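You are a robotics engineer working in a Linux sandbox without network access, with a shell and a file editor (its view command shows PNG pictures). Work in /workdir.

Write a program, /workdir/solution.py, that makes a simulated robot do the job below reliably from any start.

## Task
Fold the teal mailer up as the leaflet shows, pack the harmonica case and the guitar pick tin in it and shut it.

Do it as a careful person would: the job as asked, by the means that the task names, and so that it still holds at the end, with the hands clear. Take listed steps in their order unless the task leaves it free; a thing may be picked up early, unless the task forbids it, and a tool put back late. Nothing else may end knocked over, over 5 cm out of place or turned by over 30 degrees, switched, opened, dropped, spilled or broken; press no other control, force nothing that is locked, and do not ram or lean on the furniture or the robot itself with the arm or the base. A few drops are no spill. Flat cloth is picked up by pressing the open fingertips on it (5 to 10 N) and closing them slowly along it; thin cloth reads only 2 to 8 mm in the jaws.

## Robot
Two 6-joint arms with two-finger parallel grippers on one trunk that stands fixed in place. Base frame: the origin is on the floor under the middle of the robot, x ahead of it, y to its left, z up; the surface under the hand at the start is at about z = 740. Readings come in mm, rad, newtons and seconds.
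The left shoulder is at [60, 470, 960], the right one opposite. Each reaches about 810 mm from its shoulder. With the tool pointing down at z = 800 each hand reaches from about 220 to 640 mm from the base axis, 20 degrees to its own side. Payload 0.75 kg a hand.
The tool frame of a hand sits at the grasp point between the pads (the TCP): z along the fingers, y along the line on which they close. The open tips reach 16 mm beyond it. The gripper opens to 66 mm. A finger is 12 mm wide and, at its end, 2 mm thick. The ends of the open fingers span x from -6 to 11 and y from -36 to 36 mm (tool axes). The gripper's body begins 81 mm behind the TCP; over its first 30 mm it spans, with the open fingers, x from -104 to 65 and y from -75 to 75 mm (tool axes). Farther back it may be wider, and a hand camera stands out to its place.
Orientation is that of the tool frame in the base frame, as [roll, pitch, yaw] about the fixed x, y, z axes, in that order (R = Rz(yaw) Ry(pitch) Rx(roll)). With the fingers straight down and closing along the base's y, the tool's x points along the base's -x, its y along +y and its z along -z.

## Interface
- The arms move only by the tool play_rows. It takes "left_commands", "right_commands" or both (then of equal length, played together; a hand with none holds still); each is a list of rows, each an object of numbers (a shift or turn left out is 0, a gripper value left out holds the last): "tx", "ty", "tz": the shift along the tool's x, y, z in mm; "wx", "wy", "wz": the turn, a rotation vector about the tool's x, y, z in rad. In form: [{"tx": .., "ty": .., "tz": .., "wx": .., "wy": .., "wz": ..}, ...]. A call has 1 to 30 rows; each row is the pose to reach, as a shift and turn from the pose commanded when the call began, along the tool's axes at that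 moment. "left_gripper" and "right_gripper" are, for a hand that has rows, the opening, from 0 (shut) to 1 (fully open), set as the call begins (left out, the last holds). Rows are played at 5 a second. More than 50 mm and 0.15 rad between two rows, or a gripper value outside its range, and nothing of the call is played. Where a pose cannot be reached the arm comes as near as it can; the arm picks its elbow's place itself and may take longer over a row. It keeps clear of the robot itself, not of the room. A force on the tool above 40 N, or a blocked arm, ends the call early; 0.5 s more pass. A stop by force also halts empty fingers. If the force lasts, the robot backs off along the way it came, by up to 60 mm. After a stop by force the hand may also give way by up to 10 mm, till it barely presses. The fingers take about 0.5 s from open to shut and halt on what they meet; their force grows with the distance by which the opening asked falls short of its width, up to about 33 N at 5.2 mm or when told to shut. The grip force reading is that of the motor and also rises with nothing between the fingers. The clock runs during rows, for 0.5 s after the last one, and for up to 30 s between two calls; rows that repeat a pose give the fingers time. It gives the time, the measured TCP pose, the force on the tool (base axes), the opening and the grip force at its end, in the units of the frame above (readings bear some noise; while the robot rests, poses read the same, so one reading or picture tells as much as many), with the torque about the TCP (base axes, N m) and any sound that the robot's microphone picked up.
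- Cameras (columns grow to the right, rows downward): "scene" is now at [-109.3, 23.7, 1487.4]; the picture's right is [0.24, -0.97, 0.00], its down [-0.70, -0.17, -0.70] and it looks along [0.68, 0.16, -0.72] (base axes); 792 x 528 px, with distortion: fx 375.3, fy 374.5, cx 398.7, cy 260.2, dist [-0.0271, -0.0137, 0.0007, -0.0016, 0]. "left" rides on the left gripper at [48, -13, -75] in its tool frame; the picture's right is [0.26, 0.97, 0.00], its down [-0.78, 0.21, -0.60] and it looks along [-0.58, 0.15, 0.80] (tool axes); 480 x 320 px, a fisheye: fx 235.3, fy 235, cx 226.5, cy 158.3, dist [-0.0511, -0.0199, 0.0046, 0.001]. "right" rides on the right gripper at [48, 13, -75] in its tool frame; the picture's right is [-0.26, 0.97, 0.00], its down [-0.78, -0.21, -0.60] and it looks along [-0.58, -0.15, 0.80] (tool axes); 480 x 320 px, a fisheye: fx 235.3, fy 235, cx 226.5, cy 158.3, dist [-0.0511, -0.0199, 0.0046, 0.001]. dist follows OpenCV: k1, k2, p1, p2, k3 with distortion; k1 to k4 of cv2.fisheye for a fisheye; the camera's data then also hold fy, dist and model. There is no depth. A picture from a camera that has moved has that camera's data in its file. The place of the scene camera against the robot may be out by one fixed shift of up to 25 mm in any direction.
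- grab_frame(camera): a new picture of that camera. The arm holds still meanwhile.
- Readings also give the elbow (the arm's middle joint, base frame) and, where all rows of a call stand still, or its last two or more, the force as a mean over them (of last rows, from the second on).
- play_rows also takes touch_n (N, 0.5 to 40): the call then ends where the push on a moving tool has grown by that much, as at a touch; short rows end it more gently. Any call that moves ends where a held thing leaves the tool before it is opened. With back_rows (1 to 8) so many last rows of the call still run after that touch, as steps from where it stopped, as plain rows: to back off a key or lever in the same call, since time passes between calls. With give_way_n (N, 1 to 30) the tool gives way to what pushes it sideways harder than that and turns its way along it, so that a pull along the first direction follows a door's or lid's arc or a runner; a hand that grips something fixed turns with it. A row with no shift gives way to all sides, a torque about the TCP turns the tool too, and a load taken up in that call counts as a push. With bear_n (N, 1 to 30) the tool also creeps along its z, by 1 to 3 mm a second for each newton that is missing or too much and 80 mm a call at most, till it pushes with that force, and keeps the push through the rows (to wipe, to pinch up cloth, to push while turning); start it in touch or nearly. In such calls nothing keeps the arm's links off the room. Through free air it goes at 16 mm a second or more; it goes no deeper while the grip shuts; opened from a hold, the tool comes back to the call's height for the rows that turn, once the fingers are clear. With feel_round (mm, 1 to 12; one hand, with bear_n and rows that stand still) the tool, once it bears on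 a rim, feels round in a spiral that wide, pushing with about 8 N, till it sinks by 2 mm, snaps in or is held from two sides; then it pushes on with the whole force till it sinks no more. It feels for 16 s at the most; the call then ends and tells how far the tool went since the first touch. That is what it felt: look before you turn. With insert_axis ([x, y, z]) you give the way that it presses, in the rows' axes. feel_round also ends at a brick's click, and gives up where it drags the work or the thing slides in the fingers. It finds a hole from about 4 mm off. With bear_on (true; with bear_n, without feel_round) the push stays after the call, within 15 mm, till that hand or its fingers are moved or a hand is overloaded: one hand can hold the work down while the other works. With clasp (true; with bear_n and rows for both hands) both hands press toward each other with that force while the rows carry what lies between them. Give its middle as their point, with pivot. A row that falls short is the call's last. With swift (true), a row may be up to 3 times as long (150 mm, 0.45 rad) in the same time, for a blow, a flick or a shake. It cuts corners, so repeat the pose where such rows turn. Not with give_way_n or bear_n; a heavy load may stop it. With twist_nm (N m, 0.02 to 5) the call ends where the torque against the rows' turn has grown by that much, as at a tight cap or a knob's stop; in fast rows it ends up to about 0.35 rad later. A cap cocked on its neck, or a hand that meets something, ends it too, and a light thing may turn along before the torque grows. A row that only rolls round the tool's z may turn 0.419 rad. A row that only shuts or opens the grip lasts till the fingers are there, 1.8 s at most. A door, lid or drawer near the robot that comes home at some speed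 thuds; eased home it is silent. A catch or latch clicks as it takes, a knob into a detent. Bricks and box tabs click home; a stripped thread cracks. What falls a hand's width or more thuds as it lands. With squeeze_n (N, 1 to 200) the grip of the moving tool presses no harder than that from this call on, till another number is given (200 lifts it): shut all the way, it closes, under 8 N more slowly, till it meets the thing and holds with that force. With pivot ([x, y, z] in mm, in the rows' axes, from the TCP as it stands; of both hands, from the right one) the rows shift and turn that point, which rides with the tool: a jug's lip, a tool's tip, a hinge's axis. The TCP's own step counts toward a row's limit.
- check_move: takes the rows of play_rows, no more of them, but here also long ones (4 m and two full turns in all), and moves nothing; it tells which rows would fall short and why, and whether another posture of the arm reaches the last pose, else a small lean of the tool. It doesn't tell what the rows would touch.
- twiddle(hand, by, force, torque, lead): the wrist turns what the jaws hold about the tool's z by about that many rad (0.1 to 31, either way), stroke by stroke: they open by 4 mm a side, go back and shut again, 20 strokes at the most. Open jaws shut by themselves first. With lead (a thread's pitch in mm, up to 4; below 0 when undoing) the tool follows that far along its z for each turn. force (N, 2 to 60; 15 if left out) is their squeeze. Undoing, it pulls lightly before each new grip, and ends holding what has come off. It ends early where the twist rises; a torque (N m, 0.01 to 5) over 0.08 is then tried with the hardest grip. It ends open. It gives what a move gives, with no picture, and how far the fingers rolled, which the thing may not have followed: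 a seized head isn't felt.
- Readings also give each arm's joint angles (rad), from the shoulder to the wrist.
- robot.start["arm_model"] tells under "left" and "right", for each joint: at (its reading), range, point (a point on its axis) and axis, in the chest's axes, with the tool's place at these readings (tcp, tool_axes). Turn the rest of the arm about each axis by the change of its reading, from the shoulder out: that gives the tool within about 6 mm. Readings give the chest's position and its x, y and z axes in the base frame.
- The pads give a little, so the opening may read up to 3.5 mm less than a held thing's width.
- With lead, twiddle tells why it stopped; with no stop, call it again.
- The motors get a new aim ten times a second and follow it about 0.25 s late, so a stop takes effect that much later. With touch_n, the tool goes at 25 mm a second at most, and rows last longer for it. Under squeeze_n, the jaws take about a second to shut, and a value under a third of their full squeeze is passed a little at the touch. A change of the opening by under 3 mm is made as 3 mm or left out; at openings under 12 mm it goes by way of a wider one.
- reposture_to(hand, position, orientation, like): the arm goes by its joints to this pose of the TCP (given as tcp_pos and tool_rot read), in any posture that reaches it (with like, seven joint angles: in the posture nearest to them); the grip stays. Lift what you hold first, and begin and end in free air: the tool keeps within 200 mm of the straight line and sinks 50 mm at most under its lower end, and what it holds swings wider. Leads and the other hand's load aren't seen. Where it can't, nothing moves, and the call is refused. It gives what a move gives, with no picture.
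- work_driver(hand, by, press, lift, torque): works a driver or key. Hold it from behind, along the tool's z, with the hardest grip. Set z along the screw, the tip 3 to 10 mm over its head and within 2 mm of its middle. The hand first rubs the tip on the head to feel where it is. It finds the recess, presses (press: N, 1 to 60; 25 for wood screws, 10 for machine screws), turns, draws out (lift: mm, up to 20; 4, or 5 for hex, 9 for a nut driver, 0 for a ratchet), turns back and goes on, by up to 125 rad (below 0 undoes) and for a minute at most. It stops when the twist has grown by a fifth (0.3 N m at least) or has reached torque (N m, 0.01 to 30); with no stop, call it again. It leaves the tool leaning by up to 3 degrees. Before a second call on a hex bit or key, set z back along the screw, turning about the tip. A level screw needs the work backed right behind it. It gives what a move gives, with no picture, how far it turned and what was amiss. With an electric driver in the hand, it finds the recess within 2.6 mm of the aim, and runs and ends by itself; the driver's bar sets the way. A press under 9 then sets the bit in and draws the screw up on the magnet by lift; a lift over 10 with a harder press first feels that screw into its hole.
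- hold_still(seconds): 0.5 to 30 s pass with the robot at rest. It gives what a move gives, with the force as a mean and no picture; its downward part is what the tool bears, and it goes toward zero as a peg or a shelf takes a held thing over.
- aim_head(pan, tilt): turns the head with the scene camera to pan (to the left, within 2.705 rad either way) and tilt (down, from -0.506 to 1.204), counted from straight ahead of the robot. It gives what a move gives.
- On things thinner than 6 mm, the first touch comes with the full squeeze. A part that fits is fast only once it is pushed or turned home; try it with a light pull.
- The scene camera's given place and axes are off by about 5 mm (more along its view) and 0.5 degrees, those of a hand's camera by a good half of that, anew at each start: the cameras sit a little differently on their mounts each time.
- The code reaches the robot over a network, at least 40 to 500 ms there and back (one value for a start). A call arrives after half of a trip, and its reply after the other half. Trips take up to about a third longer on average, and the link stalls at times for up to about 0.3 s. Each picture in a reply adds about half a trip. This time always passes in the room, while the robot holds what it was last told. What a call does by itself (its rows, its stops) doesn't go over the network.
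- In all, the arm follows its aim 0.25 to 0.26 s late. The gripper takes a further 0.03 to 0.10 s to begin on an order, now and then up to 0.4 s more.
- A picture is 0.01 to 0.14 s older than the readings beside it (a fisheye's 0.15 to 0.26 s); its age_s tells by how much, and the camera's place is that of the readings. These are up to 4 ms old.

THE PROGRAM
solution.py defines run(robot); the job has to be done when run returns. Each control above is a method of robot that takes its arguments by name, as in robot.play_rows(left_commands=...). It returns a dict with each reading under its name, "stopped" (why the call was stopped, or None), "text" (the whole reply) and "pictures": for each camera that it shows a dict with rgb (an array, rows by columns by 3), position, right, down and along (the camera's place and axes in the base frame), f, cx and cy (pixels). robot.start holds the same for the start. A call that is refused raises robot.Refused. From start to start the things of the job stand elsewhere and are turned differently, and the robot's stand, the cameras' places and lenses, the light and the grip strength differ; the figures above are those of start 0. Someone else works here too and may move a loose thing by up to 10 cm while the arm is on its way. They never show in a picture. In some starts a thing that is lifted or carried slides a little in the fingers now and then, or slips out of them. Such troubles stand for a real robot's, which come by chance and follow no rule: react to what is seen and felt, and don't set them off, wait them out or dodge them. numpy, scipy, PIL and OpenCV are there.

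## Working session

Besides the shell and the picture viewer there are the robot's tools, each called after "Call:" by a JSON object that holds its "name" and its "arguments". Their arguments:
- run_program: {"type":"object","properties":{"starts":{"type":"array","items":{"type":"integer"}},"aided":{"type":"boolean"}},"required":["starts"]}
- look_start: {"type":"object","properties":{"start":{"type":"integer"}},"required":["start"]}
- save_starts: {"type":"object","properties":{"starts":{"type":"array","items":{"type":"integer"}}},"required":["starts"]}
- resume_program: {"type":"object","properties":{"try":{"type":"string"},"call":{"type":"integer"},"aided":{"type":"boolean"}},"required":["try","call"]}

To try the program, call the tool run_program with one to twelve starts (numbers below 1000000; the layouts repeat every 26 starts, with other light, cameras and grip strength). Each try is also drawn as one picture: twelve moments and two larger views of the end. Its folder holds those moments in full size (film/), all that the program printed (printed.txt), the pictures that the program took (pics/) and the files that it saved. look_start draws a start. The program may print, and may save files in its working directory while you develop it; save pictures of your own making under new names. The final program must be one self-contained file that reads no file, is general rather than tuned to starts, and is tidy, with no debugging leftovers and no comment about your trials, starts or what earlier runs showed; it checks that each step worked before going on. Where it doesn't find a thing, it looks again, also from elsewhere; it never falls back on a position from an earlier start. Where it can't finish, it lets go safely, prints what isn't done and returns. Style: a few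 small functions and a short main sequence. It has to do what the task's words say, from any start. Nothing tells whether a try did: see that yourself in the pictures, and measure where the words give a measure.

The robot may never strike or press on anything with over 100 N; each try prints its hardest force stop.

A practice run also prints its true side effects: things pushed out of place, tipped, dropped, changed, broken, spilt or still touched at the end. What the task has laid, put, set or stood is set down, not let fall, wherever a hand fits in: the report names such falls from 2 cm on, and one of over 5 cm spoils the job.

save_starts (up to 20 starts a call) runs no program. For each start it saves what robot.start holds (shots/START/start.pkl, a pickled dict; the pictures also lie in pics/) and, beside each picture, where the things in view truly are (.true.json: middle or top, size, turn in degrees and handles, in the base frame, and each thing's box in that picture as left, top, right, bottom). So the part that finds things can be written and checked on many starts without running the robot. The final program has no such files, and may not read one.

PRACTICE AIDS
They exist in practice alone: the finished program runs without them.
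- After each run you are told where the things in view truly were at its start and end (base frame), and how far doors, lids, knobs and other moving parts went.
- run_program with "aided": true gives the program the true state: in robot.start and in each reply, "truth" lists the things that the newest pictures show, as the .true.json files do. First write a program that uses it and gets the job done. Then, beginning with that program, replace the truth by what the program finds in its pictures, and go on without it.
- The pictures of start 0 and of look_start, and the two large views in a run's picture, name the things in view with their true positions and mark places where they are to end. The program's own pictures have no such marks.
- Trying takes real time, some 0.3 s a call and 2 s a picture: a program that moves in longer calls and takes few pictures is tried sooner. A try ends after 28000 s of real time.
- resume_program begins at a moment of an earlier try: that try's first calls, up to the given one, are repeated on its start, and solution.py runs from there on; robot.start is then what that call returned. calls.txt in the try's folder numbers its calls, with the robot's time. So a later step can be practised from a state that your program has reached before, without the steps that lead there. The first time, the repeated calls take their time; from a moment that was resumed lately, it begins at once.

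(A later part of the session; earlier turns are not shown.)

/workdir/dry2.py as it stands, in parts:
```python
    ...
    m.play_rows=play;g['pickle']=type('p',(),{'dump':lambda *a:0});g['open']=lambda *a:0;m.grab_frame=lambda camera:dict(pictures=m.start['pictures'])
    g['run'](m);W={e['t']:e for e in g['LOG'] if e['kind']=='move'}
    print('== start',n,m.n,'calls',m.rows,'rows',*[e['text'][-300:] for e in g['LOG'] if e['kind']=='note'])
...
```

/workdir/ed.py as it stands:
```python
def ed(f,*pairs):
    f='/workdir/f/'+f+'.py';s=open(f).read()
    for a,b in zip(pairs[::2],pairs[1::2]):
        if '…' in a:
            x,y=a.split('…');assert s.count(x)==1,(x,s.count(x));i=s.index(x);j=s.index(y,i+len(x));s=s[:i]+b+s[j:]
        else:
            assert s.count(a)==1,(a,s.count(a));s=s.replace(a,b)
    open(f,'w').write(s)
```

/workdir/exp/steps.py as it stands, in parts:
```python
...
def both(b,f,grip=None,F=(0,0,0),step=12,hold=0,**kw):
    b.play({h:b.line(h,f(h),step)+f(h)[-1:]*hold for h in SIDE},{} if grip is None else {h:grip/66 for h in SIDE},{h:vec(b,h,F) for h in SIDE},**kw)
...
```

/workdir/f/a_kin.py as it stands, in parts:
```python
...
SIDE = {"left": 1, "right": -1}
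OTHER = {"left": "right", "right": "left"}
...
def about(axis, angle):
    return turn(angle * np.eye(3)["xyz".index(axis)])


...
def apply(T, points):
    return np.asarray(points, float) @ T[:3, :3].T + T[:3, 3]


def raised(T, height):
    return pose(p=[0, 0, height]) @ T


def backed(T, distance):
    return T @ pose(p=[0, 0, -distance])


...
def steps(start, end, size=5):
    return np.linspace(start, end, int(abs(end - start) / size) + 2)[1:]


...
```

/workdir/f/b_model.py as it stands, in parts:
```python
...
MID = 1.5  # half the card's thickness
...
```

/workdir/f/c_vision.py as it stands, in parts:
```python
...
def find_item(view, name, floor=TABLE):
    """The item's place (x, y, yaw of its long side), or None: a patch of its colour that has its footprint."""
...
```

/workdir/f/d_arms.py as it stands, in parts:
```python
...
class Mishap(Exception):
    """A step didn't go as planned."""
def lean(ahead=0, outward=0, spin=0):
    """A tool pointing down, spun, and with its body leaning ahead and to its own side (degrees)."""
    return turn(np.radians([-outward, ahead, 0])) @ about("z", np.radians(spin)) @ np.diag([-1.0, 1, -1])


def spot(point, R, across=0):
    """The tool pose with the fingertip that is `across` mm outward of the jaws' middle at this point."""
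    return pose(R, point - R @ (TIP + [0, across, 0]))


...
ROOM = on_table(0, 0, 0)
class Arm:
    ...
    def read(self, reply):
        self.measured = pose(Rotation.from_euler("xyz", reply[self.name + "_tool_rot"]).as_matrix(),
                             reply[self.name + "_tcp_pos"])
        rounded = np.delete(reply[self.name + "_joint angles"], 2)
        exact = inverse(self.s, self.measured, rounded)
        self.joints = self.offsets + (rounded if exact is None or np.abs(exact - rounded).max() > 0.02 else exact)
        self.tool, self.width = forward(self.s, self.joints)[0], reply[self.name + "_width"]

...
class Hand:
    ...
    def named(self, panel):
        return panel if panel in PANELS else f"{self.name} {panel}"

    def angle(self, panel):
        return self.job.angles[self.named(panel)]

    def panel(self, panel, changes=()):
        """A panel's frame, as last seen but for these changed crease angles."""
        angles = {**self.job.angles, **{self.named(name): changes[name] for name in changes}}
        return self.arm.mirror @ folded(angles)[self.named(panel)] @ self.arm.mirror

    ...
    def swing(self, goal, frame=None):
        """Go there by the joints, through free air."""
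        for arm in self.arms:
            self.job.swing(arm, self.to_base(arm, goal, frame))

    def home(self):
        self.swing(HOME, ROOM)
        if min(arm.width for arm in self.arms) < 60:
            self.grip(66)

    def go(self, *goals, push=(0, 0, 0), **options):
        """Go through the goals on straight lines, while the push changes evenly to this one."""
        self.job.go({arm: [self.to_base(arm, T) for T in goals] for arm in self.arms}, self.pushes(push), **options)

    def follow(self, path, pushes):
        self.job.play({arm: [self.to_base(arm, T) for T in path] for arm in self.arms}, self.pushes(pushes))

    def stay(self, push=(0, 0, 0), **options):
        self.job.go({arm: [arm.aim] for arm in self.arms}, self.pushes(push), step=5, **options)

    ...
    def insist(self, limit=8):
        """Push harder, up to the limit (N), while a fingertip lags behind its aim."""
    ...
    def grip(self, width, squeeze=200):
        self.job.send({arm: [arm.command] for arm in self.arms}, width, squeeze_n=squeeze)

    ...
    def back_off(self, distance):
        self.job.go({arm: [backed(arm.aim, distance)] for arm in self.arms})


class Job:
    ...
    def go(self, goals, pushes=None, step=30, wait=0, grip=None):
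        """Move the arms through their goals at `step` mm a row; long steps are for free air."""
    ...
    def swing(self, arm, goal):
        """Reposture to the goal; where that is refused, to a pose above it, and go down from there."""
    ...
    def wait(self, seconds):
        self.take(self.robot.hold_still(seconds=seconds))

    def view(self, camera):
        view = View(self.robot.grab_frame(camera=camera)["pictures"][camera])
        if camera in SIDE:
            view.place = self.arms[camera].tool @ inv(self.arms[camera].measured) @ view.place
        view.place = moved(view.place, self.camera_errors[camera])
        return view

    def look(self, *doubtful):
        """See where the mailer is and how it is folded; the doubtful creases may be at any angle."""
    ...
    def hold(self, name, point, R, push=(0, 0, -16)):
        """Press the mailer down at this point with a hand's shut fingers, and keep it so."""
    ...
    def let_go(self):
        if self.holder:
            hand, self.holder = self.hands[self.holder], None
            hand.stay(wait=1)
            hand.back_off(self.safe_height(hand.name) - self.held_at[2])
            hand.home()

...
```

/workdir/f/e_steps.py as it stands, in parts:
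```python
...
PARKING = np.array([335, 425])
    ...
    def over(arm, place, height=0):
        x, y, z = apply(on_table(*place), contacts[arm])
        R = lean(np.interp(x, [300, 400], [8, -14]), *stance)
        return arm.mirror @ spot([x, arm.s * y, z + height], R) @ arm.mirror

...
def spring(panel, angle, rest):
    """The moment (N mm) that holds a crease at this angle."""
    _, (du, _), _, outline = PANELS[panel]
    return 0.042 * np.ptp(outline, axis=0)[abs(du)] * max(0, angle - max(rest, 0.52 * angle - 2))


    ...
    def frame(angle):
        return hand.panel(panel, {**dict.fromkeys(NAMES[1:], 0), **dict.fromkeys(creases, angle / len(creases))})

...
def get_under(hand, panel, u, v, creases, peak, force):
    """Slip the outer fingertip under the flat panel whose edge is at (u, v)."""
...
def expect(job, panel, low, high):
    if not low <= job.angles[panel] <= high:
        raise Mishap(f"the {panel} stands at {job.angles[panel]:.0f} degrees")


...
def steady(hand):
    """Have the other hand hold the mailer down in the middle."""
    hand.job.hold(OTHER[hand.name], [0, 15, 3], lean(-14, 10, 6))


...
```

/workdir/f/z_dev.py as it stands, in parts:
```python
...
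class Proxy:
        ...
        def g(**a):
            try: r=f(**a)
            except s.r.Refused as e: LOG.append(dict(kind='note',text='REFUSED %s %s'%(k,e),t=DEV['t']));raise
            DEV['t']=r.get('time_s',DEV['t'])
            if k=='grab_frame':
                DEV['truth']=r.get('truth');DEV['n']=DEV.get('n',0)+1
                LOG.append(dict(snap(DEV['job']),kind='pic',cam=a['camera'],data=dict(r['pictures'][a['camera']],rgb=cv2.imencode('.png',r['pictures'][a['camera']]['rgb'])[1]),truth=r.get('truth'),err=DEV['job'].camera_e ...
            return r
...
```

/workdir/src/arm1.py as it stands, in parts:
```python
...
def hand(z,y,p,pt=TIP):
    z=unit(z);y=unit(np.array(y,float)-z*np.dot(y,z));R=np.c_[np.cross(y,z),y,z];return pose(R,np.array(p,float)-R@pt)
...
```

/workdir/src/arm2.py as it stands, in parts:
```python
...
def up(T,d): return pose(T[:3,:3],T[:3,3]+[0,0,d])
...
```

View /workdir/v/a.png

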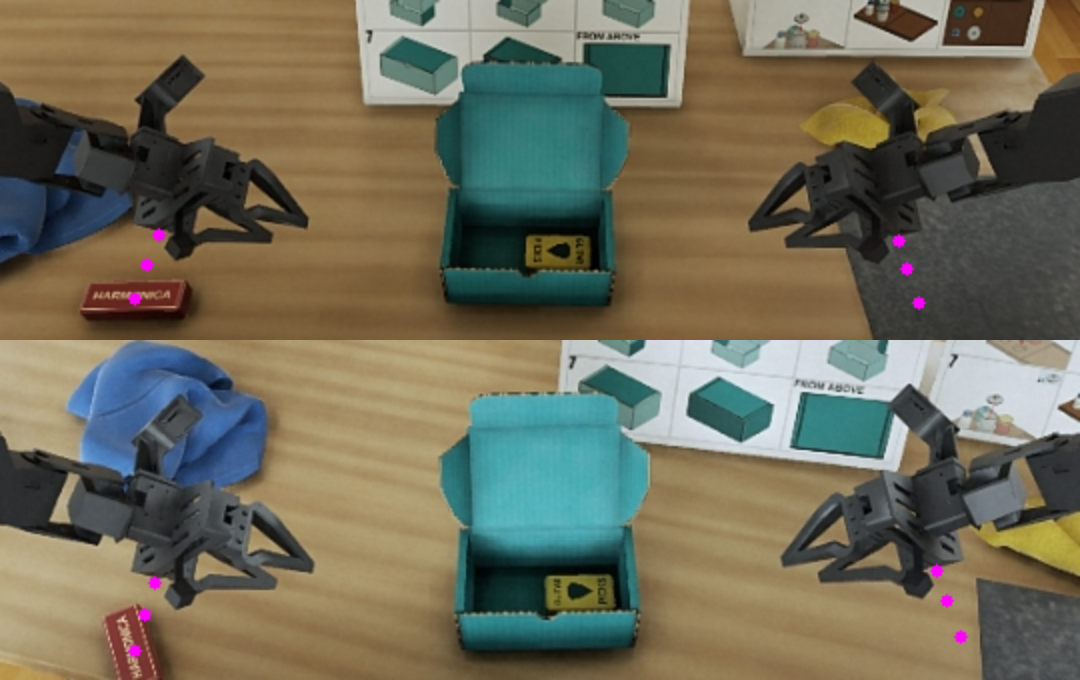

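```bash
cd /workdir && cp -r f f048 && python3 - <<'E'
from ed import ed
ed('e_steps','PARKING = np.array([335, 425])','PARKING = np.array([420, 425])  # where an item waits: off the hands\' way, and well behind the table\'s edge',
'def locate(hand, item):…def grasp_pose','''def locate(hand, item):
    """The item's place, as the head sees it, or else a hand from above its side of the table."""
    job = hand.job
    place = find_item(job.view("scene"), item)
    for seeker in (hand, job.hands[OTHER[hand.name]]):
        for T in LOOKOUTS:
            if place is None:
                seeker.swing(T, ROOM)
                place = find_item(job.view(seeker.name), item)
        if place is None or seeker is not hand:
            seeker.home()
    if place is None:
        raise Mishap(f"the {item} isn't seen")
    return place


''',
'''(380, 300, 160, -20, 50, 120)]
''','''(380, 300, 160, -20, 50, 120)]
LOOKOUTS = [spot([390, 420, 170], lean(10, 0, -20)), spot([290, 370, 170], lean(20, 0, -20)), spot([400, 260, 170], lean(5, 5, -20))]
''',
'''    if np.linalg.norm(locate(hand, item)[:2] - PARKING * [1, arm.s]) < 40:
        return
    pick(hand, item)
''','''    place = locate(hand, item)
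    if np.linalg.norm(place[:2] - PARKING * [1, arm.s]) < 40:
        return hand.home()
    pick(hand, item, place)
''',
'''    hand.home()
    if np.linalg.norm(locate(hand, item)[:2] - PARKING * [1, arm.s]) > 40:
        raise Mishap(f"the {item} isn't where it was put")
''','''    if find_item(job.view(hand.name), item) is None:
        raise Mishap(f"the {item} isn't where it was put")
    hand.home()
''',
'def pick(hand, item):','def pick(hand, item, place):',
'''ITEMS[item][1]
    place = locate(hand, item)
    hand.grip(66)''','''ITEMS[item][1]
    hand.grip(66)''',
'held = pick(hand, item)','held = pick(hand, item, locate(hand, item))',
'''    job.go({arm: [over(arm, job.place, -1)] for arm in contacts}, step=4)
''','''    job.go({arm: [over(arm, job.place, -1)] for arm in contacts}, step=4)
    job.both.stay([0, 0, -6], wait=1)
''',
'''    for _ in range(4):
        if (np.abs(job.place - [x, 0, 0]) < slack * np.array([11, 25, 0.07])).all():
            return
''','''    for leeway in (1, 1, 1, 1.5, 1.5):
        if (np.abs(job.place - [x, 0, 0]) < max(slack, leeway) * np.array([11, 25, 0.07])).all():
            return
''',
'if job.angles[ear] >= 85:','if job.angles[ear] >= 88:',
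'''    job.angles[ear] = 100
''','''    crimped = 4.5 < hand.arm.width < 9
    job.angles[ear] = 100
''',
'expect(job, ear, 85, 120)','expect(job, ear, 70 if crimped else 88, 120)',
'def raise_side(hand):…def fold_sides','''def raise_side(hand):
    """Lift a side's long flap and bend it up. The pinch covers its inner crease, so that the one beside it breaks first."""
    def at(outer, top, width=0, v=152):
        return hand.panel("top", {"outer": outer, "top": top}) @ spot([0, v, MID], lean(0, 90), width / 2)

    def push(outer):
        return hand.panel("outer", {"outer": outer})[:3, 2] * min(3, outer / 12)

    job = hand.job
    if hand.angle("outer") > 38:
        return
    steady(hand)
    get_under(hand, "inner", 0, 224, ["top", "inner"], 68, 5)
    hand.go(at(6, 26, 32, 196), push=[0, -1, 1], step=8, grip=32)
    hand.go(at(18, 20, 32), push=[0, -1, 1], step=7)
    hand.go(at(18, 20, 14), push=[0, -0.5, 1], step=6, grip=14)
    hand.insist(4)
    hand.go(at(18, 20), step=6, wait=2, grip=0)
    expect_card(hand, hand.named("inner"))
    hand.follow([at(20 - top / 10, top) for top in steps(20, 78)], np.zeros(3))
    job.wait(1)
    angles = steps(12, 87, 4)
    hand.follow([at(a, 91 - 1.07 * a) for a in angles], list(map(push, angles)))
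    hand.insist(6)
    job.angles.update({hand.named("outer"): 50, hand.named("top"): 12, hand.named("inner"): 5})
    job.wait(3)
    hand.go(at(68, 5), at(50, 12), step=6)
    hand.grip(26)
    hand.back_off(90)
    hand.home()
    job.look(hand.named("outer"))
    expect(job, hand.named("outer"), 35, 80)


''',
'''def fold_back(job):''','''def expect_card(hand, panel):
    if not 1 < hand.arm.width < 7:
        raise Mishap(f"the {panel} isn't in the fingers")


def fold_back(job):''',
'''    if not 1 < hand.arm.width < 7:
        raise Mishap("the lid isn't in the fingers")
''','''    expect_card(hand, "lid")
''',
'''    if not 1 < hand.arm.width < 7:
        raise Mishap("the tuck flap isn't in the fingers")
''','''    expect_card(hand, "flap")
''',
'''[193, 108, 0])
        return spot(point, hands.panel("lid", {"lid": lid})[:3, :3] @ lean(0, 115), -width / 2)''','''[195, 108, 0])
        return spot(point, hands.panel("lid", {"lid": lid})[:3, :3] @ lean(0, 115, 180), width / 2)''',
'steps(start, 56, 4)','steps(start, 57, 4)',
'''    job.angles.update({"lid": 50, "left wing": 88, "right wing": 88})
    job.wait(3)
''','''    job.wait(6)
''',
'''    hands.back_off(70)
    hands.home()
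    job.look("lid", "left wing", "right wing")
    expect(job, "lid", 36, 62)
    for name in SIDE:
        expect(job, name + " wing", 78, 105)
''','''    hands.go(*(backed(at(lid, 84, 36), 8) for lid in steps(53, 26, 9)), step=5)
    job.angles.update({"lid": 23, "left wing": 81, "right wing": 81})
    hands.back_off(70)
    hands.home()
    job.look("lid")
    expect(job, "lid", 14, 55)
''',
'def tuck_flap(hand):…def press_lid','''def tuck_flap(hand):
    """Take the lid's front corner between the open fingers: one bends the flap in behind the front wall, one lowers the lid."""
    def on_flap(lid, flap, width):
        point = apply(hand.panel("flap", {"lid": lid, "flap": flap}), [264, -45, 0])
        return spot(point, tool(max(20, lid - 30)), -width / 2)

    def on_lid(lid, width):
        return spot(apply(hand.panel("lid", {"lid": lid}), [187, -45, 0]), tool(10), width / 2)

    def tool(tilt):
        return about("y", np.radians(-tilt)) @ lean(0, 22, -90)

    def push(lid, flap):
        return (hand.panel("flap", {"lid": lid, "flap": flap})[:3, 2] * min(5, spring("flap", flap, rest) / 41)
                + hand.panel("lid", {"lid": lid})[:3, 2] * np.interp(lid, [42, 60], [0, 4]))

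    def sweep(path, width):
        hand.follow([on_flap(*angles, width) for angles in path], [push(*angles) for angles in path])

    job = hand.job
    job.hold(OTHER[hand.name], [-20, 83, 68], lean(-5, 58), push=[-2, 0, -16])
    start, rest = job.angles["lid"], job.angles["flap"]
    hand.swing(raised(backed(on_flap(start, rest - 15, 66), 20), 25))
    hand.go(on_flap(start, rest - 15, 66), step=20)
    sweep([(start, rest - 7), *np.linspace((start, rest), (42, 92), 12)], 66)
    hand.go(on_flap(42, 92, 46), push=push(42, 92), step=6, grip=46)
    sweep(np.linspace((42, 92), (49, 117), 7), 46)
    hand.insist(10)
    hand.follow([on_flap(lid, 116, 46) for lid in steps(49, 64, 2)], hand.arm.push @ job.frame[:3, :3] + push(60, 116) - push(49, 117))
    hand.go(on_lid(66, 46), push=[0, 0, -4], step=5)
    hand.go(on_lid(67, 66), push=[0, 0, -4], step=6, grip=66)
    hand.follow([on_lid(lid, 66) for lid in steps(67, 90, 2)], [0, 0, -8])
    hand.stay([0, 0, -14], wait=5)
    job.angles.update({"lid": 90, "flap": 90, "left wing": 90, "right wing": 90})
    hand.stay(wait=1)
    hand.back_off(70)
    hand.home()
    job.let_go()
    job.look("lid", "flap")
    expect(job, "lid", 70, 100)


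''')
E
sed -i 's/(n=30)//' dry.py; python3 - <<'E'
s=open('/workdir/dry2.py').read()
s=s.replace("    g['run'](m);","""    oi=g['Job'].swing
    def sw(j,arm,goal):
        q=g['inverse'](arm.s,goal,g['EASY_WRIST'])
        if q is not None:
            f=q.copy();f[3]-=np.pi*np.sign(q[3]);f[4]*=-1;f[5]-=np.pi*np.sign(q[5]);d=np.abs(f-g['EASY_WRIST']).sum()-np.abs(q-g['EASY_WRIST']).sum()
            if d<1: print('   branch margin',G['step'],arm.name,round(d,2),q[3:].round(1))
        return oi(j,arm,goal)
    g['Job'].swing=sw
    g['run'](m);""")
open('/workdir/dry2.py','w').write(s)
E
./build "MISHAPS=2;TRACE=('raise the ri','raise the le','fold the side','tuck','press')" && (PANELS=1 ALL=1 ONLY="tuck,raise the ri,raise the le" python3 dry2.py 0 & python3 dry2.py 4; wait)
```

```text
   branch margin fold the back wall right 0.38 [ 2.  -0.3 -0.6]
   branch margin fold the left back ear left 0.86 [ 1.3  1.2 -2. ]
   branch margin fold the tuck flap left 0.91 [1.7 1.4 1.6]
   branch margin fold the left wing left 0.09 [ 1.8  1.4 -1.9]
   branch margin fold the right wing right 0.05 [-1.3 -1.4  1.2]
The mailer is packed and shut.
== start 4 477 calls 5185 rows
   hands rail-d405: flick:17(24)
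   l table: get_under:10(5) raise_wall:13(4) raise_wall:15(2) fold_ear:18(4) fold_ear:19(4) fold_ear:21(3) fold_ear:23(5) fold_ear:24(5) fold_ear:25(6)
   l jump: get_under:8(-0.32) fold_sides:13(-0.34) fold_sides:32(-0.34)
   hands f+-rail: bend:14(25) bend:17(25)
   hands f--rail: bend:14(20) bend:17(21) raise_side:22(28)
   r table: fold_ear:17(1) fold_ear:18(0.69) fold_ear:19(0.69) fold_ear:21(-0.67) fold_ear:23(4) fold_ear:24(4) fold_ear:25(5) fold_ear:32(6) fold_ear:33(6) get_under:10(5)
   hands rail-f-: raise_side:22(28)
   r jump: fold_sides:13(-0.34) fold_sides:32(-0.34)
   hands rail-rail: fold_sides:16(26) fold_sides:22(26) fold_sides:23(26) fold_sides:29(26) fold_sides:30(27)
   branch margin fold the back wall right 0.42 [ 2.  -0.3 -0.6]
   branch margin fold the left back ear left 0.83 [ 1.3  1.2 -2. ]
   branch margin fold the tuck flap left 0.91 [1.7 1.4 1.6]
   branch margin fold the left wing left 0.09 [ 1.8  1.4 -1.9]
   branch margin fold the right wing right 0.05 [-1.3 -1.4  1.2]
The mailer is packed and shut.
== start 0 464 calls 5069 rows
   l table: get_under:10(5)
   hands f--rail: raise_side:22(28)
   r table: get_under:10(5)
   r f+/r inner: get_under:10(0) raise_side:26(-1)
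   hands rail-f-: raise_side:22(28)
   r f-/r inner: raise_side:26(-1)
   l f+/l inner: get_under:10(0) raise_side:26(-1)
   l f-/l inner: raise_side:26(-1)
   l f+/l wing: tuck_wings:17(-1) tuck_wings:18(-1) tuck_wings:19(-1) tuck_wings:22(-1)
   r f+/r wing: tuck_wings:17(-1) tuck_wings:18(-1) tuck_wings:19(-1) tuck_wings:22(-1)
   l f-/lid: tuck_wings:19(-1)
   r f-/lid: tuck_wings:19(-1)
   l f-/l wing: tuck_wings:19(-1) tuck_wings:21(-1) tuck_wings:22(-1)
   r f-/r wing: tuck_wings:19(-1) tuck_wings:21(-1) tuck_wings:22(-1)
   l f-/flap: tuck_flap:24(-1)
   l f+/lid: tuck_flap:24(-1) tuck_flap:26(-1) tuck_flap:28(-1) tuck_flap:30(-1) tuck_flap:34(-1)
   l f+/flap: tuck_flap:24(-1) tuck_flap:25(-1) tuck_flap:26(-1) tuck_flap:28(-1) tuck_flap:29(-1) tuck_flap:30(-1) tuck_flap:31(-1)
   l cam/flap: tuck_flap:26(-1) tuck_flap:28(-1) tuck_flap:29(0) tuck_flap:30(5)
   l rail/flap: tuck_flap:28(-1) tuck_flap:29(-1) tuck_flap:30(-1) tuck_flap:31(-1) tuck_flap:32(-1)
   l body/flap: tuck_flap:31(-1) tuck_flap:32(-1)
   l rail/lid: tuck_flap:31(0) tuck_flap:32(1)
```

```bash
cd /workdir && sed -i 's/\[187, -45, 0\]/[185, -45, 0]/' f/e_steps.py && ./build "MISHAPS=4;TRACE=('raise the ri','raise the le','fold the side','tuck','press')" && for s in 1 6 17 21; do python3 dry2.py $s | grep -vE "branch|table|jump|hands" & done; wait
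```

```text
The mailer is packed and shut.
== start 21 464 calls 5086 rows
The mailer is packed and shut.
== start 6 455 calls 4994 rows
The mailer is packed and shut.
== start 17 464 calls 5080 rows
The mailer is packed and shut.
== start 1 477 calls 5192 rows
```

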